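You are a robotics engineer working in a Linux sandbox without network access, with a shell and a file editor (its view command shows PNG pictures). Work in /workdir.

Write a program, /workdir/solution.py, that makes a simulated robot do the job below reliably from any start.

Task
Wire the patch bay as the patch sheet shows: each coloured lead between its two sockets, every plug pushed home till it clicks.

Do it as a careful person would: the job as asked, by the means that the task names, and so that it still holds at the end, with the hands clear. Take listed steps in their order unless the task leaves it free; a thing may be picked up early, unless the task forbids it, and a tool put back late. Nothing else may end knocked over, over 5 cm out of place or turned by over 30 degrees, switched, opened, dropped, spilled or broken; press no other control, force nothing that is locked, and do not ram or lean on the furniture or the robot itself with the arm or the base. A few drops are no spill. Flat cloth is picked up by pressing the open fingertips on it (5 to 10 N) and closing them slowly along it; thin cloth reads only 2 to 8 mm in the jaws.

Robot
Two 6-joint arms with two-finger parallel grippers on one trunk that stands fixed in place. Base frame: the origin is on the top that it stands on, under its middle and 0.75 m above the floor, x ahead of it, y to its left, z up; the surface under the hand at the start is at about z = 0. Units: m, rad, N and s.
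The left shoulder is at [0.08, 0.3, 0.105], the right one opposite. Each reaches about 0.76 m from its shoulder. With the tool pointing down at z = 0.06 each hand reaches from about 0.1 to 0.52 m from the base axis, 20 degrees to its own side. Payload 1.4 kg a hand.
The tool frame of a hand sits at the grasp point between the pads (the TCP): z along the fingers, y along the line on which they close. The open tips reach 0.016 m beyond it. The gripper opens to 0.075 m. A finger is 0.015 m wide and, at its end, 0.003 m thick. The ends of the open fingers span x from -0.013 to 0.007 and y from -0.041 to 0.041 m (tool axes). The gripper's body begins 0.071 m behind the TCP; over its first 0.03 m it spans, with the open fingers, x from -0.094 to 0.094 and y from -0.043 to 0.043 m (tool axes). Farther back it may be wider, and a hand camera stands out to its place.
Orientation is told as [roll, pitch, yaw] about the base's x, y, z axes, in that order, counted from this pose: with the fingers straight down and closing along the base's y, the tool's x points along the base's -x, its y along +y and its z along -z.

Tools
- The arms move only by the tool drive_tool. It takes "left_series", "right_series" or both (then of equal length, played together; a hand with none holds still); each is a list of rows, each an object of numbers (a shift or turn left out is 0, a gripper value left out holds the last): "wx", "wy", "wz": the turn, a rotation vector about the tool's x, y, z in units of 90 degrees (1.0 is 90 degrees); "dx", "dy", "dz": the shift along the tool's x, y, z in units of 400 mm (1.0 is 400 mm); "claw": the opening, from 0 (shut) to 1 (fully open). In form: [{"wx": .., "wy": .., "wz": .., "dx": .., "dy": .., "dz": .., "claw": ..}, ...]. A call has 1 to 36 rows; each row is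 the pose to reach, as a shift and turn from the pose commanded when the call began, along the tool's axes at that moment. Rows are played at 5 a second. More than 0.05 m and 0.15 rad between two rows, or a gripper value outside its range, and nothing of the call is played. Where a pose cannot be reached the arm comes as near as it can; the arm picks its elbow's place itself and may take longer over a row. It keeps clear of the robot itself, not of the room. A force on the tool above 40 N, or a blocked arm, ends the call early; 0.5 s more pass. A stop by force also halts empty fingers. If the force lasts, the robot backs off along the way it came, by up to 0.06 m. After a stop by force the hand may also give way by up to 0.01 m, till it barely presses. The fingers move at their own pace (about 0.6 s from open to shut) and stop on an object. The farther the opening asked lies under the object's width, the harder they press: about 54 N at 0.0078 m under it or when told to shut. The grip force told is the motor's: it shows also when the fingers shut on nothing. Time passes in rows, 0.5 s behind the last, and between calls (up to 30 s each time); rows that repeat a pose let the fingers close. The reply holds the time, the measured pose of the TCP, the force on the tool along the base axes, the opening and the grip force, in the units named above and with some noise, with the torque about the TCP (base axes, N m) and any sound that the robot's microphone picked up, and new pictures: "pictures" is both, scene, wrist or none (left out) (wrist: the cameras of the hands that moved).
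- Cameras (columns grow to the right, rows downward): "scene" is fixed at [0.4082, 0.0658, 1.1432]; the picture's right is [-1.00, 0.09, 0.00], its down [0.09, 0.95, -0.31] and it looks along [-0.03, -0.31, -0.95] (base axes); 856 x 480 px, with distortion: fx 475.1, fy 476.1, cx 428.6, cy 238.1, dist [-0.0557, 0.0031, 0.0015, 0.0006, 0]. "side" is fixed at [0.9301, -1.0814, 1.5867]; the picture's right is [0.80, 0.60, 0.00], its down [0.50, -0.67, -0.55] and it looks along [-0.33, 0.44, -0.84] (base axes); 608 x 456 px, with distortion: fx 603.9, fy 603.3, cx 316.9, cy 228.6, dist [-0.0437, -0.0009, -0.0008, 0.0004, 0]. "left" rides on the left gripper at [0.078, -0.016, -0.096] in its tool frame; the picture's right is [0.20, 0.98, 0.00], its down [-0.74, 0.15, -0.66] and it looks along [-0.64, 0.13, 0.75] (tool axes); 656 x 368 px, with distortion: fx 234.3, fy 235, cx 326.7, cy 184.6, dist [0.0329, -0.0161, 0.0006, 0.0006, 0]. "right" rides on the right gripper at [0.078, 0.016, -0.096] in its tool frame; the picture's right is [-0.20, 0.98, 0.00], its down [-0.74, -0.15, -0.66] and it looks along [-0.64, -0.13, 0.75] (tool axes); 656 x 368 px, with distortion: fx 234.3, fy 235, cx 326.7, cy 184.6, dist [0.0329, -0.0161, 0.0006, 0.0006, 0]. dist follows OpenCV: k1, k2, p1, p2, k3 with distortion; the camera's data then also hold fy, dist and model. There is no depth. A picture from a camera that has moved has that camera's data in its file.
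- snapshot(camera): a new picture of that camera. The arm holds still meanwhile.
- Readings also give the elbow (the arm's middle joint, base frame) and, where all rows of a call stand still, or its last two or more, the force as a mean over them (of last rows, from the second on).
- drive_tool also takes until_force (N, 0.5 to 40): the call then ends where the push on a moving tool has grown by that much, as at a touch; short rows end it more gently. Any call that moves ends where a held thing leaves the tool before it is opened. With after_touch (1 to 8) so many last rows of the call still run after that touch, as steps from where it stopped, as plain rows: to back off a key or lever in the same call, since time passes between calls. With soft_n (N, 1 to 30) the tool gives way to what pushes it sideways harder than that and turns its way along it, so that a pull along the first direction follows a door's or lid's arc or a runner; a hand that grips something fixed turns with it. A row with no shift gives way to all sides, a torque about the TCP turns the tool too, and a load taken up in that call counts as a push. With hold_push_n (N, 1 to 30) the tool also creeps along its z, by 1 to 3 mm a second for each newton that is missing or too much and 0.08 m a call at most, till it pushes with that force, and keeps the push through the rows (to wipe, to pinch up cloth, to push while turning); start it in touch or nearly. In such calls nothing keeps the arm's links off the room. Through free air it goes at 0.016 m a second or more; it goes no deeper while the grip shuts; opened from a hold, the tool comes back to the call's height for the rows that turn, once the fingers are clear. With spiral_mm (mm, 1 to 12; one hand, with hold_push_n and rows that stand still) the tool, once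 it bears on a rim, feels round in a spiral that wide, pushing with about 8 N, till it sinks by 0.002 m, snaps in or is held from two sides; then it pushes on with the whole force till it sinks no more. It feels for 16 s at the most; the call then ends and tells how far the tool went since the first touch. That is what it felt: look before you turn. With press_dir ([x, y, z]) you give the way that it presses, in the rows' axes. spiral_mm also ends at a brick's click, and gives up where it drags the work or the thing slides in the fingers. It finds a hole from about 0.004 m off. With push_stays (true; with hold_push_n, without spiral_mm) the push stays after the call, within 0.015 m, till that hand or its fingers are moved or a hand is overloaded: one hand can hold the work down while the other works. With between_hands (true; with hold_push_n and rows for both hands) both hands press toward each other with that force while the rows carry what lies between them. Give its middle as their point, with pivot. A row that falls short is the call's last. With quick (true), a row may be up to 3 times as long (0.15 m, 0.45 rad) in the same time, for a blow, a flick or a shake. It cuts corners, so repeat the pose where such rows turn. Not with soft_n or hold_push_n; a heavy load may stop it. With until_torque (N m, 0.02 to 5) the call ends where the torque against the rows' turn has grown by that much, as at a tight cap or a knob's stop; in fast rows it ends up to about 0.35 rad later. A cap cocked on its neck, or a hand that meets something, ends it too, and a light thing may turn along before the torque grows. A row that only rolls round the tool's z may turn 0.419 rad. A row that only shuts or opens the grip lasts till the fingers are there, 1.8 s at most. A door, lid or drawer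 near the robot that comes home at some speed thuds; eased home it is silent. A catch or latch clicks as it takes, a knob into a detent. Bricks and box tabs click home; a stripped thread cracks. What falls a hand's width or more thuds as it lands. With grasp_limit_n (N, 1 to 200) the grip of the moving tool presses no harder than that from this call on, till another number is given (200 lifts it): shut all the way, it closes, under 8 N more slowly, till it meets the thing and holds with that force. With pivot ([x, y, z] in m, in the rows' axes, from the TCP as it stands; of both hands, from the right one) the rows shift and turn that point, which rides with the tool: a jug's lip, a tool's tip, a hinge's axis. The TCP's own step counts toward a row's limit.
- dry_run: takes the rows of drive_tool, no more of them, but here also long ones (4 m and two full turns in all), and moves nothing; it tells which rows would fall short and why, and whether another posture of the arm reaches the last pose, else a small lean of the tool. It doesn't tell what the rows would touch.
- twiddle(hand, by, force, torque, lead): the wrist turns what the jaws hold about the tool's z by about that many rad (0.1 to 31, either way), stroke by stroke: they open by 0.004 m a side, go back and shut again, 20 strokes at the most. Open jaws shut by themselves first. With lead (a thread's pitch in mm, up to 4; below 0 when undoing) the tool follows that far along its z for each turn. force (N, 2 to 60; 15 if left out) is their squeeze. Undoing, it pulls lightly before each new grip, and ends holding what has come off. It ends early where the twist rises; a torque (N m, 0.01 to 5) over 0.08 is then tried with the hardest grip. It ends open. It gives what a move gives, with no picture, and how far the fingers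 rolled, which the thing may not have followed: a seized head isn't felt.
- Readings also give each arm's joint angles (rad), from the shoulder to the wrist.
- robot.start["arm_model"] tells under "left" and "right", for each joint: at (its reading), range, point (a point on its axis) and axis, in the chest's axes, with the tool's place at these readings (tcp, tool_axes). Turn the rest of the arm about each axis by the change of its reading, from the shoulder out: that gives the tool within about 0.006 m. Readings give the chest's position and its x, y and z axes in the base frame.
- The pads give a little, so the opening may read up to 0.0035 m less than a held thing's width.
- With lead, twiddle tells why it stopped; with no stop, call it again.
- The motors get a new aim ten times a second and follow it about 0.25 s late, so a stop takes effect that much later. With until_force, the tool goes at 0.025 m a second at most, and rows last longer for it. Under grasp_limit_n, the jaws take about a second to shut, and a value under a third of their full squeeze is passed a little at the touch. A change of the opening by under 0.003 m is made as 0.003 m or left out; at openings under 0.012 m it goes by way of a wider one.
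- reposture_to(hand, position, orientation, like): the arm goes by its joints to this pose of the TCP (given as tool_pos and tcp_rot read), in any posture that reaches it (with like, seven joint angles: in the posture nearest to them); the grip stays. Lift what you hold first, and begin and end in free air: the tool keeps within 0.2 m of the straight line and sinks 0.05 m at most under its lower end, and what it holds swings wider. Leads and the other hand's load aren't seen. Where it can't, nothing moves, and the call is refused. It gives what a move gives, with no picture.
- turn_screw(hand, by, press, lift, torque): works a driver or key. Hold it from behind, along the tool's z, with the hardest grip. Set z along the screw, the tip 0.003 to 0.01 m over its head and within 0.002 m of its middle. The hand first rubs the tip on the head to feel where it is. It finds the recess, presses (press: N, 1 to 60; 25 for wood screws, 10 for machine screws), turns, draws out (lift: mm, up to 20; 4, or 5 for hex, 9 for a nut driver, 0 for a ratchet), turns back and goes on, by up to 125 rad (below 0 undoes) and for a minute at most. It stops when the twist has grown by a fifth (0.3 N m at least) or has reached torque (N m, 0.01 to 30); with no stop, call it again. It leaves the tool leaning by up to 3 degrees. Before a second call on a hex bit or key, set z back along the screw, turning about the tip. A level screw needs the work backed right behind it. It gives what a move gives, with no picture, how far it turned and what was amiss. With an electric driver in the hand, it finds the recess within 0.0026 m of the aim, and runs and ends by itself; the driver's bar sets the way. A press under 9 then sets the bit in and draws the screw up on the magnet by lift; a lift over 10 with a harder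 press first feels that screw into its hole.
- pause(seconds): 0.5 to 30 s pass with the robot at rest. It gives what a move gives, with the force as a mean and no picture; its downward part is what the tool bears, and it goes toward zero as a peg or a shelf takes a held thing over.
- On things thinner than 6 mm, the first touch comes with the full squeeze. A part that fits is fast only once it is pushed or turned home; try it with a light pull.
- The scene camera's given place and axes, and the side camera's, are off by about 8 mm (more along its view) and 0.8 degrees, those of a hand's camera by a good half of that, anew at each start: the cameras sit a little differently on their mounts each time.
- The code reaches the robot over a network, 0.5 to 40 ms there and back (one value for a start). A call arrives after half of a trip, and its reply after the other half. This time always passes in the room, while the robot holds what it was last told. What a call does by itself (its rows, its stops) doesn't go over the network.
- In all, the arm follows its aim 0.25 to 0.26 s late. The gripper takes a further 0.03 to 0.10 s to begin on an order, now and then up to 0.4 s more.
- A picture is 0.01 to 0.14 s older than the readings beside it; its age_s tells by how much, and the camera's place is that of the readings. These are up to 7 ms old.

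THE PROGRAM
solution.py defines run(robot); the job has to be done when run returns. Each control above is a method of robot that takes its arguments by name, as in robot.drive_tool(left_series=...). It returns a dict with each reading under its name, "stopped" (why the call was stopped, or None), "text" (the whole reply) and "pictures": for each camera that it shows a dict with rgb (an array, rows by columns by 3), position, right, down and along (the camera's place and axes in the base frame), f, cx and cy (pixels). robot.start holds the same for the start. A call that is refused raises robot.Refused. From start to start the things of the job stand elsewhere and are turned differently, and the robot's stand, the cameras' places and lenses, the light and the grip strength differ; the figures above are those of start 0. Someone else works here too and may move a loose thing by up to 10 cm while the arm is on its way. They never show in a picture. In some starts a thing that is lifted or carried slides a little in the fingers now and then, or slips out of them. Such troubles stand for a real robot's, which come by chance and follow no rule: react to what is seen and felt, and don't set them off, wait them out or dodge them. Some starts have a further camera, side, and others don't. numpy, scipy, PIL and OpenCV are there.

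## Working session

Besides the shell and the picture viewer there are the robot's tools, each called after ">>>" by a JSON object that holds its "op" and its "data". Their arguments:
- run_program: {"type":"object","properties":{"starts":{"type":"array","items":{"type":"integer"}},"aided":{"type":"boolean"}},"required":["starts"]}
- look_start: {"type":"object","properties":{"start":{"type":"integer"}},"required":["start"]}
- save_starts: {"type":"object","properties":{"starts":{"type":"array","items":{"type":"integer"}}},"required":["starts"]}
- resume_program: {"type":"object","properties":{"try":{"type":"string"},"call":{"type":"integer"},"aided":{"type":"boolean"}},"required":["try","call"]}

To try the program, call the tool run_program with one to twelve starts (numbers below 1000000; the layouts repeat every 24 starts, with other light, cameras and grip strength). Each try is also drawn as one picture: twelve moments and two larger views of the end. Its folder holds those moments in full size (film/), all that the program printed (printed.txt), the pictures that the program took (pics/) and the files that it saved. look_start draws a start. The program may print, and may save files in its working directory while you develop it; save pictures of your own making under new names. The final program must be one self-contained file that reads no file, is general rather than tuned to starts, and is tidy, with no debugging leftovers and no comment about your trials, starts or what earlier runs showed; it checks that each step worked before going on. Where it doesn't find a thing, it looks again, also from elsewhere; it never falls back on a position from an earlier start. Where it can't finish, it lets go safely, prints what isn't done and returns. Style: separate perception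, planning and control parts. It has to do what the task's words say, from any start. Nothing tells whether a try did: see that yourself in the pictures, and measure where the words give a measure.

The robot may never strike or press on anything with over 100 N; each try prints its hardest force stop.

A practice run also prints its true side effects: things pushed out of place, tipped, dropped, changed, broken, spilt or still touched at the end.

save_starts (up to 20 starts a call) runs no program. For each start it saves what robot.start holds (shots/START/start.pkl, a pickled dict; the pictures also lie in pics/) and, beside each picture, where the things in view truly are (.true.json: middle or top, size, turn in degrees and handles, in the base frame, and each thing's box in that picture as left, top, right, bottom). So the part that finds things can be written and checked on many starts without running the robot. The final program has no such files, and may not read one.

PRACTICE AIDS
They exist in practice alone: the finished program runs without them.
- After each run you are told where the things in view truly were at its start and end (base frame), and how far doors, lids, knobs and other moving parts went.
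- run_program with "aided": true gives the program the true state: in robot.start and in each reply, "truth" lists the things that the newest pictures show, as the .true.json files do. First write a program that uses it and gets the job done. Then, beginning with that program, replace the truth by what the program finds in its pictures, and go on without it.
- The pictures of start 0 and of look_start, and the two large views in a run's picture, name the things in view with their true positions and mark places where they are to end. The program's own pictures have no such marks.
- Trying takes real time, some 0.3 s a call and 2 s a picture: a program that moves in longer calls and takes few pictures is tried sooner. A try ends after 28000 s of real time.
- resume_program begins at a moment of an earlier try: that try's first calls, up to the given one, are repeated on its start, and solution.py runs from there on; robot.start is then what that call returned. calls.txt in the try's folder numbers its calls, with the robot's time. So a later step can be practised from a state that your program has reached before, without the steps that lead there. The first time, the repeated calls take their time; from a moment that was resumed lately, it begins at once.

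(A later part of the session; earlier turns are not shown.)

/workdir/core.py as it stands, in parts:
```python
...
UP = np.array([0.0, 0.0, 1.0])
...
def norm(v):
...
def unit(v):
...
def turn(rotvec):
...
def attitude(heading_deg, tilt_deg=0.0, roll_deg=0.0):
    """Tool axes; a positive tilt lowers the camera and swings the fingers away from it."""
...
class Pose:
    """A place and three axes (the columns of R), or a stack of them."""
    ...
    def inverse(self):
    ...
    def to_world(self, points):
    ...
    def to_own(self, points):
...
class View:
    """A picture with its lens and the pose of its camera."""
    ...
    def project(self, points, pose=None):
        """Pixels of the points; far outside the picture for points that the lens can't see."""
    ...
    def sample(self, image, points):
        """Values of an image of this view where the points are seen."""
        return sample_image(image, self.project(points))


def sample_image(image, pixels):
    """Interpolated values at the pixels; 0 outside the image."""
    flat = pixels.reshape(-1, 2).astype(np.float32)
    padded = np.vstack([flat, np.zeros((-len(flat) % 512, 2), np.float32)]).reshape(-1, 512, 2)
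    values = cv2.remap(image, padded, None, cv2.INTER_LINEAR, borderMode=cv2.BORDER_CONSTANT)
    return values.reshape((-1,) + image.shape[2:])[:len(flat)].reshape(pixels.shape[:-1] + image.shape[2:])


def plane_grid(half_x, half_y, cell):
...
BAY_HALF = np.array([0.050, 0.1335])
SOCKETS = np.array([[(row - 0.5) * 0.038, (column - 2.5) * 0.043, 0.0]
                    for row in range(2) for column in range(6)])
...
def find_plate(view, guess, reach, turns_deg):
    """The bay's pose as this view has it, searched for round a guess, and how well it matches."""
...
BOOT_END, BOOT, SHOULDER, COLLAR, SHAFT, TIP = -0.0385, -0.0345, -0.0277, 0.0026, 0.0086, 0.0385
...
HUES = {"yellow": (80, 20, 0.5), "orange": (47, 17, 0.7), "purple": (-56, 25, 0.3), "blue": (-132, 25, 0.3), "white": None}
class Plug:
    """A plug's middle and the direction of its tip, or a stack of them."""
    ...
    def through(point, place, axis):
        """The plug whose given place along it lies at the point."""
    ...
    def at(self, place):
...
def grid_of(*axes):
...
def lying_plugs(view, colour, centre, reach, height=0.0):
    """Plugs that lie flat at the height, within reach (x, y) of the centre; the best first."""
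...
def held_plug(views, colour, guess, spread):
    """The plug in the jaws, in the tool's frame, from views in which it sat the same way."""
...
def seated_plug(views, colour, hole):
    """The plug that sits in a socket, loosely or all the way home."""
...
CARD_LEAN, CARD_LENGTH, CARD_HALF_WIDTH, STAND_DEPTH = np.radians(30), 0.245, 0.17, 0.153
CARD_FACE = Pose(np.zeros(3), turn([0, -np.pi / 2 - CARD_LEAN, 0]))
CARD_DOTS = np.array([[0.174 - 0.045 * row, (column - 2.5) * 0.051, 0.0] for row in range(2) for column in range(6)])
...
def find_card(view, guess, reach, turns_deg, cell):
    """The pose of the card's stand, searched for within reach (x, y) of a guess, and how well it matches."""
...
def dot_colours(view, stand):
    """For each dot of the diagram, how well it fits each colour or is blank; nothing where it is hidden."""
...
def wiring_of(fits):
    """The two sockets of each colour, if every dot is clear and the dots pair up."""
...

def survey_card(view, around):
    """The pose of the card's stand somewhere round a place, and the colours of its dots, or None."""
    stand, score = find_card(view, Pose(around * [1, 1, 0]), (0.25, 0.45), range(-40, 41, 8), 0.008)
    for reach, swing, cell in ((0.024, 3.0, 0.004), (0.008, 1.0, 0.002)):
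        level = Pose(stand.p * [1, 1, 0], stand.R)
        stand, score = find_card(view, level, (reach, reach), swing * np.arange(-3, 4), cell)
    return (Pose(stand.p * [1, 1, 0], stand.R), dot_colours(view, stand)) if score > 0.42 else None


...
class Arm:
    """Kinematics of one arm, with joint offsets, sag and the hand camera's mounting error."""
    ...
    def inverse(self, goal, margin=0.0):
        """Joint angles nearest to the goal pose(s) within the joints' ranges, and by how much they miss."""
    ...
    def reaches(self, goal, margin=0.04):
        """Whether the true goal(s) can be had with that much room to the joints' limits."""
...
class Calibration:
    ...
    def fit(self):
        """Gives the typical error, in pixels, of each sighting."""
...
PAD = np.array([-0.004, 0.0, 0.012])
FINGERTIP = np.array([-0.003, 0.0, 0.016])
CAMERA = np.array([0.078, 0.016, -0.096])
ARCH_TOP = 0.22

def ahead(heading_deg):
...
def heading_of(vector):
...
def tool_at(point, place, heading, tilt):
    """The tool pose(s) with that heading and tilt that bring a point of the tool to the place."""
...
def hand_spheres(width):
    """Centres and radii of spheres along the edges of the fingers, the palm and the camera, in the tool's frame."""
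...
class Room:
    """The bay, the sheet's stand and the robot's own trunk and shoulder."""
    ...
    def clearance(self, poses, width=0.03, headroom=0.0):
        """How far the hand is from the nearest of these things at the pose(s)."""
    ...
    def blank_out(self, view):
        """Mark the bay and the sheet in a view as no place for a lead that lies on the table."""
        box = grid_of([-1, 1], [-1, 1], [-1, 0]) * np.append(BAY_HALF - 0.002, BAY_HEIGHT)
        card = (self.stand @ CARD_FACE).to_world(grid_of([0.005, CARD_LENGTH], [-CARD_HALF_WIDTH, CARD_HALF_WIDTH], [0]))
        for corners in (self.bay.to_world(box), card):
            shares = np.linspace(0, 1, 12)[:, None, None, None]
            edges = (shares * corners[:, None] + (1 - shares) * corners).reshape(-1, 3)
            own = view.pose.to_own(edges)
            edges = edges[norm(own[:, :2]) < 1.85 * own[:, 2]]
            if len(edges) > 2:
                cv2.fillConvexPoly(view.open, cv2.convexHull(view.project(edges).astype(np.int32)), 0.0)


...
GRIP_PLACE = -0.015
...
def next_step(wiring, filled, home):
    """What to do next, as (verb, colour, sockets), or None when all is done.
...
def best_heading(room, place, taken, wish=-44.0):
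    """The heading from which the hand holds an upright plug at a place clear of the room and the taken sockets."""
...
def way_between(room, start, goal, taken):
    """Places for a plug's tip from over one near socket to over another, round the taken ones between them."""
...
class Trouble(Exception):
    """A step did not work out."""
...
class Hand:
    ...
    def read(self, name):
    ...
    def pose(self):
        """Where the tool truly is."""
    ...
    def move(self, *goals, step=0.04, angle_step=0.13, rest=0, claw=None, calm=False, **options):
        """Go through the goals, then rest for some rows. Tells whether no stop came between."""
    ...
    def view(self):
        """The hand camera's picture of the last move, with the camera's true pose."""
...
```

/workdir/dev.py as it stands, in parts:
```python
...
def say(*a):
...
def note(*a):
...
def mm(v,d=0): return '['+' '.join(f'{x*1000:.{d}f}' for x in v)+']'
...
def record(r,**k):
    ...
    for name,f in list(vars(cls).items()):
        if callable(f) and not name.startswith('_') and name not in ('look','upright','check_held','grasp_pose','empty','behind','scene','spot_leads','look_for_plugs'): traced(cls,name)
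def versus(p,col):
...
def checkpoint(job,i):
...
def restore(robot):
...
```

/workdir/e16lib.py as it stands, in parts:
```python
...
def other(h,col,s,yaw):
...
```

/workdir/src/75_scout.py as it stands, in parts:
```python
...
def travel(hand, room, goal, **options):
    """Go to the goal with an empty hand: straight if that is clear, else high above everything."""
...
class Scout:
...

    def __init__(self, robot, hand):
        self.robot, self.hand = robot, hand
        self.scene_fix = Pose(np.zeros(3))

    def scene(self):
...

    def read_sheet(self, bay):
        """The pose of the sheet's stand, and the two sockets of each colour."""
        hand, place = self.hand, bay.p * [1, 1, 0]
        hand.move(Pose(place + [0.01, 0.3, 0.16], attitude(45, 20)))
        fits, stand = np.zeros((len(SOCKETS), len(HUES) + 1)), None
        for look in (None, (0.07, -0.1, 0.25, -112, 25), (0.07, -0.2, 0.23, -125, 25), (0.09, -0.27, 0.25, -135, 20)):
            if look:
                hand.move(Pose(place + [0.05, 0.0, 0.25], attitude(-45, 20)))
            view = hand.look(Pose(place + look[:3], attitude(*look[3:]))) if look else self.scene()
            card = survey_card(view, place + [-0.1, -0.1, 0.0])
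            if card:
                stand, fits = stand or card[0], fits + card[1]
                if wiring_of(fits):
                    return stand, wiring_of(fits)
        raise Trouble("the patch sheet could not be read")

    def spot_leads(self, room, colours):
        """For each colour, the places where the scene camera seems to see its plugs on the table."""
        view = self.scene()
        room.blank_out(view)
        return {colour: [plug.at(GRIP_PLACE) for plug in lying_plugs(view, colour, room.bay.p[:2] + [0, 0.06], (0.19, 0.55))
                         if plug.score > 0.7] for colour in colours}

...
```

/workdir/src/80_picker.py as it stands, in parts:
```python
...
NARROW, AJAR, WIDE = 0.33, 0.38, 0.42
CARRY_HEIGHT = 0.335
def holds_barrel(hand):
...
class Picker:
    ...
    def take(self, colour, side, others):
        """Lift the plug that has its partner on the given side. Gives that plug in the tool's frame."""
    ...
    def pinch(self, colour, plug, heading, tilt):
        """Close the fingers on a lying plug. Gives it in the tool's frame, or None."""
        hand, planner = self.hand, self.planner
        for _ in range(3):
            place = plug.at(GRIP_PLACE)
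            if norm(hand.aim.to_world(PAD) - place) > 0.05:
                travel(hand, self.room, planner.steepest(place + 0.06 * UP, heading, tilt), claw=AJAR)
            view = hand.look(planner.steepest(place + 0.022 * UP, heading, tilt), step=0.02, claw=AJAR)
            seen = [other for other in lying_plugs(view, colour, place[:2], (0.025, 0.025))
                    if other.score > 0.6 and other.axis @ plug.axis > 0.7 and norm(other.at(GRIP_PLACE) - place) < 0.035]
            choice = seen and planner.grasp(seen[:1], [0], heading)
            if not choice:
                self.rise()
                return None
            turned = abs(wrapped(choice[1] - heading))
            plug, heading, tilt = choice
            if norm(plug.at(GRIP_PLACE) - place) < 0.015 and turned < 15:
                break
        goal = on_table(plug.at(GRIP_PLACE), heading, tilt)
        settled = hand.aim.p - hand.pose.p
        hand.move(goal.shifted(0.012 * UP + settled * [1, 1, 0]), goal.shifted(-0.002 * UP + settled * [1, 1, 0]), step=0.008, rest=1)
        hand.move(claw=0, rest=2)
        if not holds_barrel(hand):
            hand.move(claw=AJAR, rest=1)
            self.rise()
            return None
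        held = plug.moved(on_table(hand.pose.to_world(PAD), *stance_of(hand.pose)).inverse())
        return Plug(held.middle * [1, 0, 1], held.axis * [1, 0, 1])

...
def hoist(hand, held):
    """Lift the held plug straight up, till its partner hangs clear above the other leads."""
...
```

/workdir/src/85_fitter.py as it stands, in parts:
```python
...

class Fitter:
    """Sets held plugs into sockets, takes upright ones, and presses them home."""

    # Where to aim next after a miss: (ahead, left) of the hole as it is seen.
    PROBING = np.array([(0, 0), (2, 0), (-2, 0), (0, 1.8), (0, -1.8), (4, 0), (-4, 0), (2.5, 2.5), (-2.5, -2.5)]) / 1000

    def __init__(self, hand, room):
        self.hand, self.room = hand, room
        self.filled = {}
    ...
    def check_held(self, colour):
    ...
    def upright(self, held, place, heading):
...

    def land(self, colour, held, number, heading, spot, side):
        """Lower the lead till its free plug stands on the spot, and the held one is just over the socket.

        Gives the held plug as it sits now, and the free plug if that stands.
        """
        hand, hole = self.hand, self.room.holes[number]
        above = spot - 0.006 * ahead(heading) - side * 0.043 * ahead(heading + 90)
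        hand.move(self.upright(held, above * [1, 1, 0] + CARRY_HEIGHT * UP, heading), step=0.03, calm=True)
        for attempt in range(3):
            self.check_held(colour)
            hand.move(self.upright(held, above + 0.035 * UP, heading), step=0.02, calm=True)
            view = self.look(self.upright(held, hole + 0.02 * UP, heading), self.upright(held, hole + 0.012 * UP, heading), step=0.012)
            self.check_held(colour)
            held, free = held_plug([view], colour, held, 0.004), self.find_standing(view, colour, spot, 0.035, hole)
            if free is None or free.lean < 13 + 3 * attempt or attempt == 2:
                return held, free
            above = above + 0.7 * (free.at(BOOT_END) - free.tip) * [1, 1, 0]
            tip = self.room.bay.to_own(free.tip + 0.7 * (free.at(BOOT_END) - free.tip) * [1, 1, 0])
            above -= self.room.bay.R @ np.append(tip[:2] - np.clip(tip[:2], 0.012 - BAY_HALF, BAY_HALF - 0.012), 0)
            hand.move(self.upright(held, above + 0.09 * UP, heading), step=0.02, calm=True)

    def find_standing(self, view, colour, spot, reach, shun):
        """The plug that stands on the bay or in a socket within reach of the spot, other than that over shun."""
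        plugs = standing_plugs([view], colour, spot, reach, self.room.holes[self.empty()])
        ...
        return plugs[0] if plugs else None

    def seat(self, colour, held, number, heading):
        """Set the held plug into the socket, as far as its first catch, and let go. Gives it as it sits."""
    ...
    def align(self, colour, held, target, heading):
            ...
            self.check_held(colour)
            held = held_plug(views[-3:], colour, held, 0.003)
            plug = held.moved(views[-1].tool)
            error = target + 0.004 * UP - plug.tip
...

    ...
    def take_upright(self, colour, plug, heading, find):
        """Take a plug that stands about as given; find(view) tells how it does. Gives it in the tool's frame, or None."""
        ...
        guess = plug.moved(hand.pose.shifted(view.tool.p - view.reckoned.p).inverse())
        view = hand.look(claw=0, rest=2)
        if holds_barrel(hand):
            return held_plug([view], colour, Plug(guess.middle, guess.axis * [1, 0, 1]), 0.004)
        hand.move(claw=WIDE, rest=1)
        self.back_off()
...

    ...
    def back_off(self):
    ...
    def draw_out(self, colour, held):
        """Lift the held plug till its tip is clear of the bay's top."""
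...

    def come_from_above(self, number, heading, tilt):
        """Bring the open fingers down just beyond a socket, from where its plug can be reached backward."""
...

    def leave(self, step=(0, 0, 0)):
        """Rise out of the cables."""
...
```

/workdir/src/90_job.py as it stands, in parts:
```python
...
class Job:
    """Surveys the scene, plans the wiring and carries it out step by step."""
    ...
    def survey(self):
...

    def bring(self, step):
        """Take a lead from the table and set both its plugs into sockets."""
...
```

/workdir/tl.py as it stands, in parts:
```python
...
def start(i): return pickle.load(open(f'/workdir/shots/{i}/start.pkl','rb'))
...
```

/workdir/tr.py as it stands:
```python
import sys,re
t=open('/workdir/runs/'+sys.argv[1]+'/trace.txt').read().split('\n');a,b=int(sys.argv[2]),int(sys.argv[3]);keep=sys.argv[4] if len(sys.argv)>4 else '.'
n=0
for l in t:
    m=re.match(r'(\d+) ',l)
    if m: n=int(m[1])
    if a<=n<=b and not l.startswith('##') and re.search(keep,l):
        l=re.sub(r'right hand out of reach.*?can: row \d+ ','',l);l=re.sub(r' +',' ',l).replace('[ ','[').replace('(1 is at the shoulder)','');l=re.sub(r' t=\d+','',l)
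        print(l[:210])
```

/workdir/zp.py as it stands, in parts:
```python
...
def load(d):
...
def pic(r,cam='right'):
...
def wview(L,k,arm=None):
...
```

```bash
cd /workdir; cat tl.py | head -30; ls shots | wc -l; cat > t27.py <<'E'
from zp import *
from core import *
L=load('027_start10')
ks=[k for k in L if 'scene' in L[k]['pictures']];print(ks)
v=View(pic(L[ks[-2]],'scene'));seen,sc=find_plate(v,Pose([0.3,-0.3,0.045]),0.25,range(-30,31,3));print(seen.p,sc,heading_of(seen.R[:,0]))
v=View(pic(L[12],'scene'));v.pose=Pose([0.2891,-0.2919,0.045])@seen.inverse()@v.pose
around=np.array([0.189,-0.392,0])
for ang in range(-40,41,8):
    s,sc=find_card(v,Pose(around),(0.25,0.45),[ang],0.008);print(ang,round(sc,2),s.p.round(3))
print(survey_card(v,around))
cv2.imwrite('v/a.png',v.rgb[...,::-1])
E
python3 t27.py
```

```text
import pickle,json,glob,os
from core import *
np.set_printoptions(precision=3,suppress=True,linewidth=200)
COLS=['purple','yellow','white','blue','orange']
def axis(t):
    y=np.radians(t['yaw']);k=np.radians(t['tilt'])
    return np.array([-np.sin(y)*np.sin(k),np.cos(y)*np.sin(k),-np.cos(k)])
def true_plugs(T,col):
    out=[];K=[np.array(t['corners']) for t in T if t['name']==col+' patch lead']
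    for t in T:
        if t['name']!=col+' jack plug': continue
        c=np.array(t['centre']);d=axis(t)
        if K:
            k=K[0][np.argmin(abs(norm(K[0]-c)-0.0385))]
            if abs(norm(k-c)-0.0385)<0.003:
                e=unit(c-k);tl=np.radians(t['tilt']);d=np.append(unit(e[:2])*np.sin(tl),-np.cos(tl)) if norm(e[:2])>1e-6 else e
        out.append((c,d))
    return out
def start(i): return pickle.load(open(f'/workdir/shots/{i}/start.pkl','rb'))
def truth(i):
    T=[]
    for n in('scene','side','right','left'):
        f=f'/workdir/shots/{i}/pics/000_{n}.true.json'
        if os.path.exists(f):
            for t in json.load(open(f))['things']:
                if not any(t['name']==u['name'] and t['centre']==u['centre'] for u in T): T.append(t)
    return T
24
[0, 3, 5, 12]
[ 0.304 -0.29   0.045] 0.47892487049102783 0.0
-40 0.28 [ 0.277 -0.074 -0.002]
-32 0.3 [ 0.198 -0.011 -0.014]
-24 0.21 [ 0.139 -0.107 -0.014]
-16 0.39 [ 0.119 -0.572 -0.014]
-8 0.39 [ 0.143 -0.452 -0.008]
0 0.38 [ 0.323 -0.334  0.001]
8 0.24 [ 0.139 -0.278 -0.014]
16 0.23 [ 0.113 -0.106  0.001]
24 0.19 [-0.083 -0.245  0.006]
32 0.22 [-0.147 -0.13   0.014]
40 0.17 [ 0.06  -0.166 -0.014]
(<core.Pose object at 0x7f8c26f06f30>, array([[1.   , 0.   , 0.   , 0.   , 0.   , 0.   ],
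       [0.   , 0.   , 0.   , 0.   , 0.   , 1.   ],
       [0.   , 0.   , 0.   , 1.   , 0.   , 0.   ],
       [0.   , 0.617, 0.   , 0.   , 0.   , 0.   ],
       [0.   , 0.   , 1.   , 0.   , 0.   , 0.   ],
       [0.   , 0.   , 0.   , 0.   , 1.   , 0.   ],
       [0.   , 0.   , 0.   , 1.   , 0.   , 0.   ],
       [0.969, 0.   , 0.   , 0.   , 0.   , 0.   ],
       [0.   , 0.   , 0.   , 0.   , 0.   , 1.   ],
       [0.   , 0.629, 0.   , 0.   , 0.   , 0.   ],
       [0.   , 0.   , 0.   , 0.   , 1.   , 0.   ],
       [0.   , 0.   , 1.   , 0.   , 0.   , 0.   ]], dtype=float32))
```

```bash
cd /workdir; python3 - <<'E'
def sub(f,old,new):
    s=open(f).read();assert old in s,(f,old[:50]);open(f,'w').write(s.replace(old,new))
sub('src/35_sheet.py',open('src/35_sheet.py').read()[open('src/35_sheet.py').read().index('def survey_card'):],'''def survey_card(view, guess, reach, swing):
    """The pose of the card's stand, searched for within reach and swing of a guess, or None."""
    rough = [find_card(view, guess, reach, [angle], 0.008) for angle in range(-swing, swing + 1, 8)]
    fits = []
    for stand, score in sorted(rough, key=lambda fit: -fit[1])[:4]:
        for near, step, cell in ((0.024, 3.0, 0.004), (0.008, 1.0, 0.002)):
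            stand, score = find_card(view, Pose(stand.p * [1, 1, 0], stand.R), (near, near), step * np.arange(-3, 4), cell)
        fits.append((score, Pose(stand.p * [1, 1, 0], stand.R)))
    score, stand = max(fits, key=lambda fit: fit[0])
    return stand if score > 0.42 else None


''')
sub('src/10_geometry.py','''        return sample_image(image, self.project(points))
''','''        return sample_image(image, self.project(points))

    def blank_out(self, corners):
        """Mark what a convex thing with these corners hides."""
        shares = np.linspace(0, 1, 12)[:, None, None, None]
        edges = (shares * corners[:, None] + (1 - shares) * corners).reshape(-1, 3)
        own = self.pose.to_own(edges)
        edges = edges[norm(own[:, :2]) < 1.85 * own[:, 2]]
        if len(edges) > 2:
            cv2.fillConvexPoly(self.open, cv2.convexHull(self.project(edges).astype(np.int32)), 0.0)
''')
s=open('src/55_room.py').read();i=s.index('        card = (self.stand @ CARD_FACE)')
open('src/55_room.py','w').write(s[:i]+'''        card = grid_of([0.005, CARD_LENGTH], [-CARD_HALF_WIDTH, CARD_HALF_WIDTH], [0])
        view.blank_out(self.bay.to_world(box))
        view.blank_out((self.stand @ CARD_FACE).to_world(card))


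''')
sub('src/55_room.py','CAMERA = np.array([0.078, 0.016, -0.096])\n','')
E
python3 build.py; cat > t28.py <<'E'
from zp import *
from core import *
L=load('027_start6');v=wview(L,12);cam=v.tool.inverse()@v.pose;arm=Arm(L[0],'right')
bay=Pose([0.29,-0.2905,0.045])
stands=[Pose([x,y,0],turn([0,0,np.radians(a)])) for x,y,a in((0.113,-0.58,0),(0.189,-0.54,0),(0.139,-0.56,-12),(0.14,-0.6,12))]
v.pose=cam;v.open[:]=1;c,r=hand_spheres(0.004);v.blank_out(c[r==0]);mask=cv2.distanceTransform(np.pad(v.open[1:-1,1:-1],1).astype(np.uint8),cv2.DIST_L2,3)
G=grid_of([0.12,0.16,0.2,0.24],[-0.2,-0.15,-0.1,-0.05,0,0.1,0.2],[0.12,0.18,0.24],np.arange(-150,-50,10.),[0,10,20,30,40])
M=[]
for s in stands:
    room=Room(bay,s,arm.points[0]);P=Pose(s.to_world(G[:,:3]),attitude(G[:,3]+heading_of(s.R[:,0]),G[:,4]))
    ok=arm.reaches(P,0.03)&(room.clearance(P)>0.03);dots=(s@CARD_FACE).to_world(CARD_DOTS)
    own=(P@cam).inverse().to_world(dots);px=v.project(own,Pose(np.zeros(3)));m=sample_image(mask,px).min(1)
    eye=(P@cam).p[:,None]-dots;face=(unit(eye)@(s@CARD_FACE).R[:,2]);M.append(np.column_stack([ok*m,(abs(face)/norm(eye)).min(1)]))
M=np.array(M).min(0);o=np.argsort(-np.minimum(M[:,0],30)*M[:,1])[:14]
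for i in o: print(G[i],M[i].round(1))
E
python3 t28.py
```

```text
undefined: []
[   0.12    0.1     0.18 -100.     40.  ] [30.5  1.3]
[   0.16    0.1     0.18 -100.     30.  ] [24.6  1.4]
[  0.16   0.2    0.18 -80.    10.  ] [36.7  1. ]
[  0.16   0.2    0.18 -80.    20.  ] [41.1  1. ]
[  0.12   0.2    0.18 -70.    10.  ] [38.5  0.9]
[  0.16   0.2    0.18 -80.    30.  ] [36.3  0.9]
[  0.2    0.2    0.12 -90.    30.  ] [30.3  0.9]
[  0.12   0.2    0.18 -80.    20.  ] [31.9  0.9]
[  0.24   0.2    0.12 -90.    40.  ] [29.1  0.9]
[  0.12   0.2    0.18 -70.    20.  ] [30.5  0.9]
[  0.16   0.2    0.18 -80.    40.  ] [29.9  0.9]
[  0.2    0.2    0.12 -90.    40.  ] [44.1  0.9]
[  0.12   0.2    0.18 -80.    30.  ] [46.9  0.8]
[  0.16   0.2    0.12 -90.    40.  ] [29.9  0.8]
```

```bash
cd /workdir; cat > sub.py <<'E'
def sub(f,old,new):
    f='/workdir/src/'+f if f[0].isdigit() else f
    s=open(f).read();assert s.count(old)==1,(f,s.count(old),old[:60]);open(f,'w').write(s.replace(old,new))
def between(f,a,b,new):
    """replace from the start of a up to (not including) b; b=None: to the end"""
    f='/workdir/src/'+f if f[0].isdigit() else f
    s=open(f).read();assert s.count(a)==1,(f,s.count(a),a);i=s.index(a);j=len(s) if b is None else s.index(b,i+1);open(f,'w').write(s[:i]+new+s[j:])
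E
python3 - <<'E'
from sub import *
between('75_scout.py','    def read_sheet','    def spot_leads','''    def read_sheet(self, bay):
        """The pose of the sheet's stand, and the two sockets of each colour."""
        hand, place = self.hand, bay.p * [1, 1, 0]
        hand.move(Pose(place + [0.01, 0.3, 0.16], attitude(45, 20)))
        fits, stand = np.zeros((len(SOCKETS), len(HUES) + 1)), None
        for look in (None,) + self.SHEET_LOOKS:
            guess = stand or Pose(place + [-0.13, -0.25, 0.0])
            if look:
                pose = guess @ Pose(look[:3], attitude(*look[3:]))
                view = hand.look(*[Pose(place + [0.03, 0.0, 0.2], attitude(-30, 20))] * (look == self.SHEET_LOOKS[0]), pose, claw=0)
                points, radii = hand_spheres(0.004)
                view.blank_out(view.tool.to_world(points[radii == 0]))
            else:
                view = self.scene()
            seen = survey_card(view, guess, (0.02, 0.025), 0) if stand else survey_card(view, guess, (0.22, 0.45), 40)
            if seen:
                stand, fits = stand or seen, fits + dot_colours(view, seen)
                if wiring_of(fits):
                    return stand, wiring_of(fits)
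        raise Trouble("the patch sheet could not be read")

''')
sub('75_scout.py','''
    def __init__(self, robot, hand):''','''    # Places of the tool from the foot of the sheet, headings and tilts.
    SHEET_LOOKS = ((0.16, 0.1, 0.18, -100, 30), (0.16, 0.2, 0.18, -80, 20), (0.2, 0.0, 0.2, -105, 25), (0.2, -0.1, 0.2, -115, 20))

    def __init__(self, robot, hand):''')
# fitter
between('85_fitter.py','    def land(','    def find_standing','''    def land(self, colour, held, number, heading):
        """Lower the lead till its free plug stands on the bay, and the held one is just over the socket.

        Gives the held plug as it sits now, and the free plug if that stands.
        """
        hand, hole = self.hand, self.room.holes[number]
        spot = hole + STANDING_APART * ahead(heading + 90)
        above = spot - HANGING_APART @ ahead(heading + np.array([0, 90]))
        hand.move(self.upright(held, above * [1, 1, 0] + CARRY_HEIGHT * UP, heading), step=0.03, calm=True)
        for attempt in range(3):
            self.check_held(colour)
            hand.move(self.upright(held, above + 0.035 * UP, heading), step=0.02, calm=True)
            view = self.look(self.upright(held, hole + 0.02 * UP, heading), self.upright(held, hole + 0.012 * UP, heading), step=0.012)
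            self.check_held(colour)
            held, free = held_plug([view], colour, held, 0.004), self.find_standing(view, colour, spot, 0.035, hole)
            if free is None or free.lean < 13 + 3 * attempt or attempt == 2:
                return held, free
            above = above + 0.7 * (free.at(BOOT_END) - free.tip) * [1, 1, 0]
            tip = self.room.bay.to_own(free.tip + 0.7 * (free.at(BOOT_END) - free.tip) * [1, 1, 0])
            above -= self.room.bay.R @ np.append(tip[:2] - np.clip(tip[:2], 0.012 - BAY_HALF, BAY_HALF - 0.012), 0)
            hand.move(self.upright(held, above + 0.09 * UP, heading), step=0.02, calm=True)

''')
sub('85_fitter.py','''class Fitter:''','''# Where a lead's free plug is from the held one: hanging (ahead, left), and standing upright (left).
HANGING_APART, STANDING_APART = np.array([0.006, 0.043]), 0.057


class Fitter:''')
sub('85_fitter.py','''        view = hand.look(claw=0, rest=2)
        if holds_barrel(hand):
            return held_plug([view], colour, Plug(guess.middle, guess.axis * [1, 0, 1]), 0.004)
''','''        hand.move(claw=0, rest=2)
        if holds_barrel(hand):
            return Plug(guess.middle * [1, 0, 1], guess.axis * [1, 0, 1])
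''')
sub('85_fitter.py','''            held = held_plug(views[-3:], colour, held, 0.003)
''','''            held = held_plug(views[-3:], colour, held, 0.003 if attempt else 0.004)
''')
between('90_job.py','    def bring',None,'''    def work(self):
        while step := next_step(self.wiring, self.fitter.filled, self.fitter.home):
            verb, colour, sockets = step
            {"bring": self.bring, "shift": self.shift, "press": self.press}[verb](colour, *sockets)

    def heading_at(self, place):
        return best_heading(self.room, place, [n for n in self.fitter.filled if norm((self.room.holes[n] - place)[:2]) > 0.01])

    def bring(self, colour, near, far):
        """Take a lead from the table and set both its plugs into sockets."""
        fitter, hole = self.fitter, self.room.holes[near]
        heading = self.heading_at(hole)
        others = self.scout.spot_leads(self.room, set(self.wiring) - set(fitter.filled.values()) - {colour})
        held = self.picker.take(colour, 1, [place for places in others.values() for place in places[:2]])
        for attempt in range(3):
            held, free = fitter.land(colour, held, near, heading)
            if free is None:
                hoist(self.hand, held)
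                continue
            anchor = fitter.seat(colour, held, near, heading)
            fitter.back_off()
            held = fitter.take_upright(colour, free, heading, lambda view: fitter.find_standing(view, colour, free.tip, 0.02, hole))
            if held is not None:
                fitter.draw_out(colour, held)
                return self.finish(colour, held, far, [self.room.holes[far] + 0.015 * UP])
            held = self.unplug(colour, near, anchor, heading)
            hoist(self.hand, held)
        raise Trouble(f"the {colour} lead would not stand on the bay")

    def unplug(self, colour, number, plug, heading):
        fitter, hole = self.fitter, self.room.holes[number]
        for _ in range(2):
            held = fitter.take_upright(colour, plug, heading, lambda view: seated_plug([view], colour, hole))
            if held is not None:
                fitter.draw_out(colour, held)
                del fitter.filled[number]
                return held
        raise Trouble(f"the {colour} plug could not be taken out of its socket")

    def finish(self, colour, held, number, way):
        """Carry the held plug along the way to a socket, and press it home if it is to stay there."""
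        fitter, heading = self.fitter, self.heading_at(way[-1])
        self.hand.move(*(fitter.upright(held, place, self.heading_at(place)) for place in way), step=0.015, angle_step=0.1)
        plug = fitter.seat(colour, held, number, heading)
        if number in self.wiring[colour]:
            for _ in range(2):
                if fitter.press(colour, number, plug, heading, 15.0):
                    break
        fitter.leave(-0.02 * ahead(heading))

    def come_behind(self, number):
        hole = self.room.holes[number]
        heading = self.heading_at(hole)
        travel(self.hand, self.room, tool_at(PAD, hole - 0.045 * ahead(heading) + 0.17 * UP, heading, 45.0), claw=WIDE)
        return heading

    def shift(self, colour, start, goal):
        """Move a plug from one near socket to another."""
        held = self.unplug(colour, start, Plug.through(self.room.holes[start] - 0.017 * UP, TIP, -UP), self.come_behind(start))
        self.finish(colour, held, goal, way_between(self.room, start, goal, self.fitter.filled))

    def press(self, colour, number):
        """Push home a plug that sits in its socket."""
        fitter, hole = self.fitter, self.room.holes[number]
        plug = Plug.through(hole - 0.017 * UP, TIP, -UP)
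        heading = self.come_behind(number)
        self.hand.move(tool_at(FINGERTIP, plug.at(BOOT) - 0.03 * ahead(heading), heading, 35.0), step=0.025)
        pressed = any(fitter.press(colour, number, plug, heading, 15.0) for _ in range(2))
        fitter.leave(-0.02 * ahead(heading))
        if not pressed:
            raise Trouble(f"a {colour} plug would not go home")


''')
between('85_fitter.py','    def come_from_above','    def leave','')
sub('80_picker.py','''            seen = [other for other in lying_plugs(view, colour, place[:2], (0.025, 0.025))
                    if other.score > 0.6 and other.axis @ plug.axis > 0.7 and norm(other.at(GRIP_PLACE) - place) < 0.035]
''','''            seen = [other for other in lying_plugs(view, colour, place[:2], (0.025, 0.025))
                    if other.score > 0.6 and other.axis @ plug.axis > 0.7 and norm(other.at(GRIP_PLACE) - place) < 0.035]
            seen.sort(key=lambda other: 15 * norm(other.at(GRIP_PLACE) - place) - other.score)
''')
E
cat > e24.py <<'E'
def main(robot):
    if robot.start['clock']>0: job,i=restore(robot);JOB[0]=job
    else:
        job=JOB[0]=Job(robot);record(robot.start);job.survey();i=0
        say('bay',mm(job.room.bay.p,1),'sheet corner',mm(job.room.stand.to_world([0,0.17,0])),job.wiring)
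    for i in range(i,LAST):
        job.hand.move();checkpoint(job,i);step=next_step(job.wiring,job.fitter.filled,job.fitter.home)
        if not step: break
        getattr(job,step[0])(step[1],*step[2]);note(step[0][0],step[1][:2],f"{job.hand.reply['clock']:.0f}s")
    else: job.hand.move();checkpoint(job,LAST)
    note('home',sorted(job.fitter.home))
LAST=14
E
sed -i "s/'behind','scene'/'behind','heading_at','scene'/" dev.py
python3 build.py dev.py e24.py
```

```text
undefined: []
```

>>> {"op": "run_program", "data": {"starts": [0,6,8,10], "aided": true}}

```text
start 0: the program ran to its end; ended at 152 s after 106 calls; force stops 2, the hardest at 49 N; side effects: pb blue lead is still touched; picture: runs/029_start0/film.png
truly, at the start (base frame, m): purple patch lead middle [0.471, -0.582, 0.0]; purple jack plug middle [0.386, -0.638, 0.007], turned 109.0 degrees; purple jack plug middle [0.37, -0.593, 0.007], turned 109.0 degrees; yellow patch lead middle [0.346, -0.536, 0.004]; yellow jack plug middle [0.245, -0.524, 0.007], turned 69.0 degrees; yellow jack plug middle [0.262, -0.479, 0.007], turned 70.0 degrees; white patch lead middle [0.282, -0.039, 0.004]; white jack plug middle [0.205, -0.106, 0.007], turned 118.0 degrees; white jack plug middle [0.183, -0.064, 0.007], turned 118.0 degrees; blue patch lead middle [0.397, 0.014, 0.004]; blue jack plug middle [0.295, 0.008, 0.007], turned 80.0 degrees; blue jack plug middle [0.304, 0.055, 0.007], turned 79.0 degrees; orange patch lead middle [0.285, 0.09, 0.004]; orange jack plug middle [0.183, 0.075, 0.007], turned 83.0 degrees; orange jack plug middle [0.189, 0.122, 0.007], turned 83.0 degrees; patch sheet middle [0.11, -0.58, 0.107], turned 89.0 degrees
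truly, at the end (base frame, m): purple patch lead middle [0.471, -0.582, 0.0]; purple jack plug middle [0.386, -0.638, 0.007], turned 109.0 degrees; purple jack plug middle [0.37, -0.593, 0.007], turned 109.0 degrees; yellow patch lead middle [0.346, -0.536, 0.004]; yellow jack plug middle [0.245, -0.524, 0.007], turned 69.0 degrees; yellow jack plug middle [0.262, -0.479, 0.007], turned 70.0 degrees; white patch lead middle [0.486, 0.091, 0.006]; white jack plug middle [0.405, 0.033, 0.007], turned -42.0 degrees; white jack plug middle [0.42, 0.017, 0.007], turned -52.0 degrees; blue patch lead middle [0.302, -0.424, 0.16]; blue jack plug middle [0.272, -0.398, 0.068], turned 26.0 degrees; blue jack plug middle [0.309, -0.398, 0.067], turned 16.0 degrees; orange patch lead middle [0.285, 0.09, 0.004]; orange jack plug middle [0.184, 0.075, 0.007], turned 83.0 degrees; orange jack plug middle [0.189, 0.122, 0.007], turned 83.0 degrees; burnt valve middle [0.2, 0.48, 0.044], turned 90.0 degrees
76 leave stops so far: 1, the hardest at 49 N | stopped in row 6 (right hand): the force on the too ; b bl 113s ; 78 come_behind row 1 (row 1: joint 4 at its end (1 is at the shoulder); short by 0.005 m and 0.07 rad) |  ; 106 leave stops so far: 2, the hardest at 49 N | stopped in row 5 (right hand): the force on the too ; TROUBLE 106 a blue plug would not go home
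cpu 9

start 6: the program ran to its end; ended at 169 s after 111 calls; force stops 2, the hardest at 47 N; side effects: pb blue lead is still touched; picture: runs/029_start6/film.png
truly, at the start (base frame, m): purple patch lead middle [0.472, -0.614, 0.0]; purple jack plug middle [0.37, -0.615, 0.007], turned 77.0 degrees; purple jack plug middle [0.381, -0.568, 0.007], turned 77.0 degrees; yellow patch lead middle [0.28, -0.46, 0.004]; yellow jack plug middle [0.184, -0.493, 0.007], turned 96.0 degrees; yellow jack plug middle [0.179, -0.446, 0.007], turned 96.0 degrees; white patch lead middle [0.283, -0.069, 0.004]; white jack plug middle [0.188, -0.105, 0.007], turned 98.0 degrees; white jack plug middle [0.181, -0.058, 0.007], turned 98.0 degrees; blue patch lead middle [0.335, 0.035, 0.004]; blue jack plug middle [0.244, -0.01, 0.007], turned 102.0 degrees; blue jack plug middle [0.234, 0.037, 0.007], turned 102.0 degrees; orange patch lead middle [0.439, 0.111, 0.004]; orange jack plug middle [0.34, 0.086, 0.007], turned 90.0 degrees; orange jack plug middle [0.34, 0.134, 0.007], turned 90.0 degrees; patch sheet middle [0.047, -0.565, 0.107], turned 89.0 degrees
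truly, at the end (base frame, m): purple patch lead middle [0.472, -0.614, 0.0]; purple jack plug middle [0.37, -0.615, 0.007], turned 77.0 degrees; purple jack plug middle [0.381, -0.568, 0.007], turned 77.0 degrees; yellow patch lead middle [0.28, -0.46, 0.004]; yellow jack plug middle [0.184, -0.493, 0.007], turned 96.0 degrees; yellow jack plug middle [0.179, -0.446, 0.007], turned 96.0 degrees; white patch lead middle [0.283, -0.069, 0.004]; white jack plug middle [0.188, -0.105, 0.007], turned 98.0 degrees; white jack plug middle [0.181, -0.058, 0.007], turned 98.0 degrees; blue patch lead middle [0.307, -0.425, 0.159]; blue jack plug middle [0.272, -0.398, 0.067], turned 28.0 degrees; blue jack plug middle [0.309, -0.398, 0.068], turned 16.0 degrees; orange patch lead middle [0.439, 0.111, 0.004]; orange jack plug middle [0.34, 0.086, 0.007], turned 90.0 degrees; orange jack plug middle [0.34, 0.134, 0.007], turned 90.0 degrees; burnt valve middle [0.2, 0.48, 0.044], turned 90.0 degrees
81 leave stops so far: 1, the hardest at 47 N | stopped in row 6 (right hand): the force on the too ; b bl 129s ; 83 come_behind row 1 (row 1: joint 4 at its end (1 is at the shoulder); short by 0.006 m and 0.07 rad) |  ; 111 leave stops so far: 2, the hardest at 47 N | stopped in row 6 (right hand): the force on the too ; TROUBLE 111 a blue plug would not go home
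cpu 10

start 8: the program ran to its end; ended at 447 s after 291 calls; force stops 2, the hardest at 43 N; side effects: none; picture: runs/029_start8/film.png
truly, at the start (base frame, m): purple patch lead middle [0.423, -0.526, 0.004]; purple jack plug middle [0.334, -0.576, 0.007], turned 106.0 degrees; purple jack plug middle [0.321, -0.53, 0.007], turned 106.0 degrees; yellow patch lead middle [0.382, -0.435, 0.004]; yellow jack plug middle [0.286, -0.469, 0.007], turned 96.0 degrees; yellow jack plug middle [0.281, -0.421, 0.007], turned 96.0 degrees; white patch lead middle [0.275, -0.068, 0.004]; white jack plug middle [0.175, -0.087, 0.007], turned 88.0 degrees; white jack plug middle [0.177, -0.04, 0.007], turned 88.0 degrees; blue patch lead middle [0.367, 0.101, 0.004]; blue jack plug middle [0.281, 0.046, 0.007], turned 108.0 degrees; blue jack plug middle [0.266, 0.092, 0.007], turned 108.0 degrees; orange patch lead middle [0.381, 0.198, 0.004]; orange jack plug middle [0.287, 0.159, 0.007], turned 99.0 degrees; orange jack plug middle [0.279, 0.207, 0.007], turned 99.0 degrees; patch sheet middle [0.102, -0.546, 0.107], turned 89.0 degrees
truly, at the end (base frame, m): purple patch lead middle [0.423, -0.526, 0.004]; purple jack plug middle [0.334, -0.576, 0.007], turned 106.0 degrees; purple jack plug middle [0.321, -0.53, 0.007], turned 106.0 degrees; yellow patch lead middle [0.305, -0.32, 0.155]; yellow jack plug middle [0.27, -0.304, 0.067], turned 40.0 degrees; yellow jack plug middle [0.309, -0.305, 0.054], turned 49.0 degrees; white patch lead middle [0.275, -0.068, 0.004]; white jack plug middle [0.175, -0.087, 0.007], turned 88.0 degrees; white jack plug middle [0.177, -0.04, 0.007], turned 88.0 degrees; blue patch lead middle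 [0.309, -0.361, 0.154]; blue jack plug middle [0.271, -0.348, 0.067], turned 37.0 degrees; blue jack plug middle [0.309, -0.348, 0.054], turned 41.0 degrees; orange patch lead middle [0.3, -0.242, 0.164]; orange jack plug middle [0.271, -0.262, 0.067], turned 56.0 degrees; orange jack plug middle [0.309, -0.219, 0.066], turned 60.0 degrees; burnt valve middle [0.2, 0.53, 0.044], turned 90.0 degrees
67 take_boot stops so far: 1, the hardest at 40 N | stopped in row 3 (right hand): the force on the too ; b bl 127s ; p bl 147s ; 171 leave stops so far: 2, the hardest at 43 N | stopped in row 6 (right hand): the force on the too ; b ye 264s ; p ye 292s ; b or 413s ; TROUBLE 291 a orange plug would not go home
cpu 22

start 10: the program ran to its end; ended at 155 s after 110 calls; force stops 2, the hardest at 49 N; side effects: pb blue lead is still touched; picture: runs/029_start10/film.png
truly, at the start (base frame, m): purple patch lead middle [0.383, -0.62, 0.004]; purple jack plug middle [0.281, -0.622, 0.007], turned 77.0 degrees; purple jack plug middle [0.291, -0.575, 0.007], turned 78.0 degrees; yellow patch lead middle [0.384, -0.521, 0.004]; yellow jack plug middle [0.283, -0.522, 0.007], turned 77.0 degrees; yellow jack plug middle [0.293, -0.476, 0.007], turned 77.0 degrees; white patch lead middle [0.287, -0.116, 0.004]; white jack plug middle [0.186, -0.129, 0.007], turned 85.0 degrees; white jack plug middle [0.191, -0.082, 0.007], turned 84.0 degrees; blue patch lead middle [0.328, 0.054, 0.004]; blue jack plug middle [0.232, 0.022, 0.007], turned 95.0 degrees; blue jack plug middle [0.228, 0.07, 0.007], turned 95.0 degrees; orange patch lead middle [0.383, 0.215, 0.004]; orange jack plug middle [0.311, 0.144, 0.007], turned 121.0 degrees; orange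 jack plug middle [0.286, 0.185, 0.007], turned 121.0 degrees; burnt valve middle [0.2, 0.48, 0.044], turned 90.0 degrees
truly, at the end (base frame, m): purple patch lead middle [0.383, -0.62, 0.004]; purple jack plug middle [0.281, -0.622, 0.007], turned 77.0 degrees; purple jack plug middle [0.291, -0.575, 0.007], turned 78.0 degrees; yellow patch lead middle [0.384, -0.521, 0.004]; yellow jack plug middle [0.283, -0.522, 0.007], turned 77.0 degrees; yellow jack plug middle [0.293, -0.476, 0.007], turned 77.0 degrees; white patch lead middle [0.287, -0.116, 0.004]; white jack plug middle [0.186, -0.129, 0.007], turned 85.0 degrees; white jack plug middle [0.191, -0.082, 0.007], turned 84.0 degrees; blue patch lead middle [0.301, -0.425, 0.16]; blue jack plug middle [0.272, -0.398, 0.068], turned 32.0 degrees; blue jack plug middle [0.309, -0.399, 0.067], turned 16.0 degrees; orange patch lead middle [0.383, 0.215, 0.004]; orange jack plug middle [0.311, 0.144, 0.007], turned 121.0 degrees; orange jack plug middle [0.286, 0.185, 0.007], turned 121.0 degrees; burnt valve middle [0.2, 0.48, 0.044], turned 90.0 degrees
80 leave stops so far: 1, the hardest at 49 N | stopped in row 6 (right hand): the force on the too ; b bl 116s ; 82 come_behind row 1 (row 1: joint 4 at its end (1 is at the shoulder); short by 0.006 m and 0.07 rad) |  ; 110 leave stops so far: 2, the hardest at 49 N | stopped in row 6 (right hand): the force on the too ; TROUBLE 110 a blue plug would not go home
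cpu 10
```

```bash
cd /workdir; python3 tr.py 029_start0 42 78 | cut -c1-170; python3 pv.py 029_start0:$(python3 - <<'E'
from zp import *
L=load('029_start0');ks=[k for k in L if 52<=k<=75 and 'right' in L[k]['pictures']];print(','.join(map(str,ks[:12])))
E
)
```

```text
42 bring.finish p=[309 -400 110] -61/52/-0 e=[-1 1 -2] w=12.7 
43 seat.align p=[310 -401 107] -62/52/0 e=[-0 0 2] w=12.7 
 held th=53 [9.3 -0.5 17.8] 0.92 tip [308.4 -396.8 54.5] lean 1.3 err [0.0 -0.4 0.0] tip [-0.6 0.2 0.0] 1deg n 1 fix [1.0 0.4 -0.0] T:[271 -398 66]/1 [309 -397 93]/0
44 seat.align p=[311 -403 101] -62/52/0 e=[-0 -0 2] w=12.7 
 held th=53 [9.2 -0.5 17.9] 0.92 tip [308.9 -398.8 48.7] lean 1.4 err [0.6 -1.5 0.2] tip [-0.1 -0.8 0.2] 1deg n 1 fix [1.0 0.3 0.1] T:[271 -398 66]/1 [309 -398 87]/0
 < align (P([9.2 -0.5 17.9] [0.8 -0.01 0.6 ] 0.92), 0.0037)
45 seat.push_in p=[310 -402 91] -62/52/-0 e=[3 -1 5] w=12.7 
46 seat.push_in p=[309 -402 86] -62/52/0 e=[4 -2 9] w=12.7 
47 seat.push_in p=[310 -401 79] -61/51/-0 e=[11 -3 14] w=12.7 
 < push_in 0.0163
48 finish.seat p=[310 -402 80] -61/51/-0 e=[-0 -1 1] w=12.7 
49 finish.seat p=[311 -401 80] -61/52/-0 e=[0 0 1] w=24.7 
 seated_plug blue [309 -399 66]/0 0.98 err [-0.1 -0.6 0.3] tip [-0.1 -0.6 0.3] 0deg; T:[271 -398 66]/1 [309 -398 66]/0
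 < seat P([308.9 -398.6 66.3] [0. 0. -1.] 0.98)
50 press.take_boot p=[301 -388 98] -62/12/-1 e=[-8 10 -6] w=24.5 
 seated_plug blue [309 -398 66]/1 0.92 err [0.4 -0.1 0.4] tip [0.4 0.0 0.4] 0deg; T:[271 -398 66]/2 [309 -398 66]/1
51 press.take_boot p=[304 -390 101] -62/9/-1 e=[-14 20 -10] w=24.5 
52 press.take_boot p=[303 -391 102] -62/6/-1 e=[-21 29 -13] w=24.5 
53 press.take_boot p=[304 -394 103] -61/6/-1 e=[-20 27 -12] w=16.7 
54 press.take_boot p=[304 -394 104] -61/6/-1 e=[-20 27 -11] w=24.7 
 seated_plug blue [309 -398 67]/1 0.91 err [0.3 -0.1 1.2] tip [0.4 -0.8 1.2] 1deg; T:[272 -399 67]/3 [309 -398 66]/2
55 press.take_boot p=[307 -394 103] -61/5/-1 e=[-24 34 -14] w=24.7 
56 press.take_boot p=[306 -394 104] -61/3/-1 e=[-29 40 -16] w=24.7 
57 press.take_boot p=[306 -394 104] -61/3/-1 e=[-29 40 -16] w=17.9 
58 press.take_boot p=[306 -394 104] -61/3/-1 e=[-29 40 -16] w=24.7 
 seated_plug blue [309 -397 69]/2 0.93 err [-0.1 1.9 2.6] tip [-0.6 1.1 2.6] 1deg; T:[272 -399 67]/3 [309 -399 66]/2
59 press.take_boot p=[307 -394 107] -61/0/-1 e=[-34 47 -16] w=24.7 
60 press.take_boot p=[308 -394 107] -61/-1/-1 e=[-37 54 -18] w=24.7 
61 press.take_boot p=[307 -395 107] -61/-1/-1 e=[-39 53 -17] w=17.7 
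62 press.take_boot p=[307 -394 108] -61/-2/-0 e=[-38 54 -17] w=24.5 
 < take_boot False
 < press False
63 press.take_boot p=[301 -391 102] -61/12/-1 e=[-8 7 -3] w=24.7 
 seated_plug blue [309 -398 68]/4 0.88 err [-0.2 0.3 2.2] tip [-0.0 1.7 2.3] 2deg; T:[272 -398 67]/2 [309 -398 66]/2
64 press.take_boot p=[306 -393 101] -61/11/-1 e=[-11 15 -8] w=24.7 
65 press.take_boot p=[302 -393 105] -61/8/-1 e=[-18 23 -10] w=24.5 
66 press.take_boot p=[302 -393 105] -61/8/-1 e=[-18 22 -10] w=17.7 
67 press.take_boot p=[302 -393 105] -61/8/-1 e=[-18 23 -10] w=24.5 
 seated_plug blue [309 -398 68]/2 0.90 err [-0.1 0.6 1.6] tip [-1.0 0.4 1.6] 1deg; T:[272 -399 67]/3 [309 -399 66]/2
68 press.take_boot p=[307 -395 103] -61/6/-1 e=[-22 29 -13] w=24.5 
69 press.take_boot p=[308 -394 104] -61/4/-1 e=[-26 36 -15] w=24.5 
70 press.take_boot p=[306 -395 105] -61/4/-1 e=[-27 36 -15] w=17.7 
71 press.take_boot p=[306 -395 105] -61/4/-1 e=[-27 36 -15] w=24.5 
 seated_plug blue [309 -398 69]/1 0.94 err [-0.1 1.0 2.6] tip [0.4 -0.5 2.6] 2deg; T:[272 -399 67]/3 [309 -399 66]/3
72 press.take_boot p=[308 -393 107] -61/2/-1 e=[-30 43 -16] w=24.5 
73 press.take_boot p=[307 -395 107] -61/0/-0 e=[-34 50 -17] w=24.5 
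74 press.take_boot p=[306 -395 107] -61/-0/-1 e=[-35 49 -16] w=17.7 
75 press.take_boot p=[306 -395 107] -61/-0/-0 e=[-35 50 -16] w=24.5 
 < take_boot False
 < press False
76 finish.leave p=[293 -348 144] -62/-11/-2 e=[0 0 0] w=24.7 stops so far: 1, the hardest at 49 N | stopped in row 6 (right hand): the force on the tool passed its limit 
77 p=[293 -351 145] -62/-10/-2 e=[-1 -3 1] w=24.7 stops so far: 1, the hardest at 49 N
CHECKPOINT 1 call 77
78 press.come_behind p=[293 -351 145] -62/-10/-2 e=[-1 -3 1] w=31.7 (row 1: joint 4 at its end ; short by 0.005 m and 0.07 rad) | stops so far: 1, the hardest at 49 N
 < come_behind -62.0000
```

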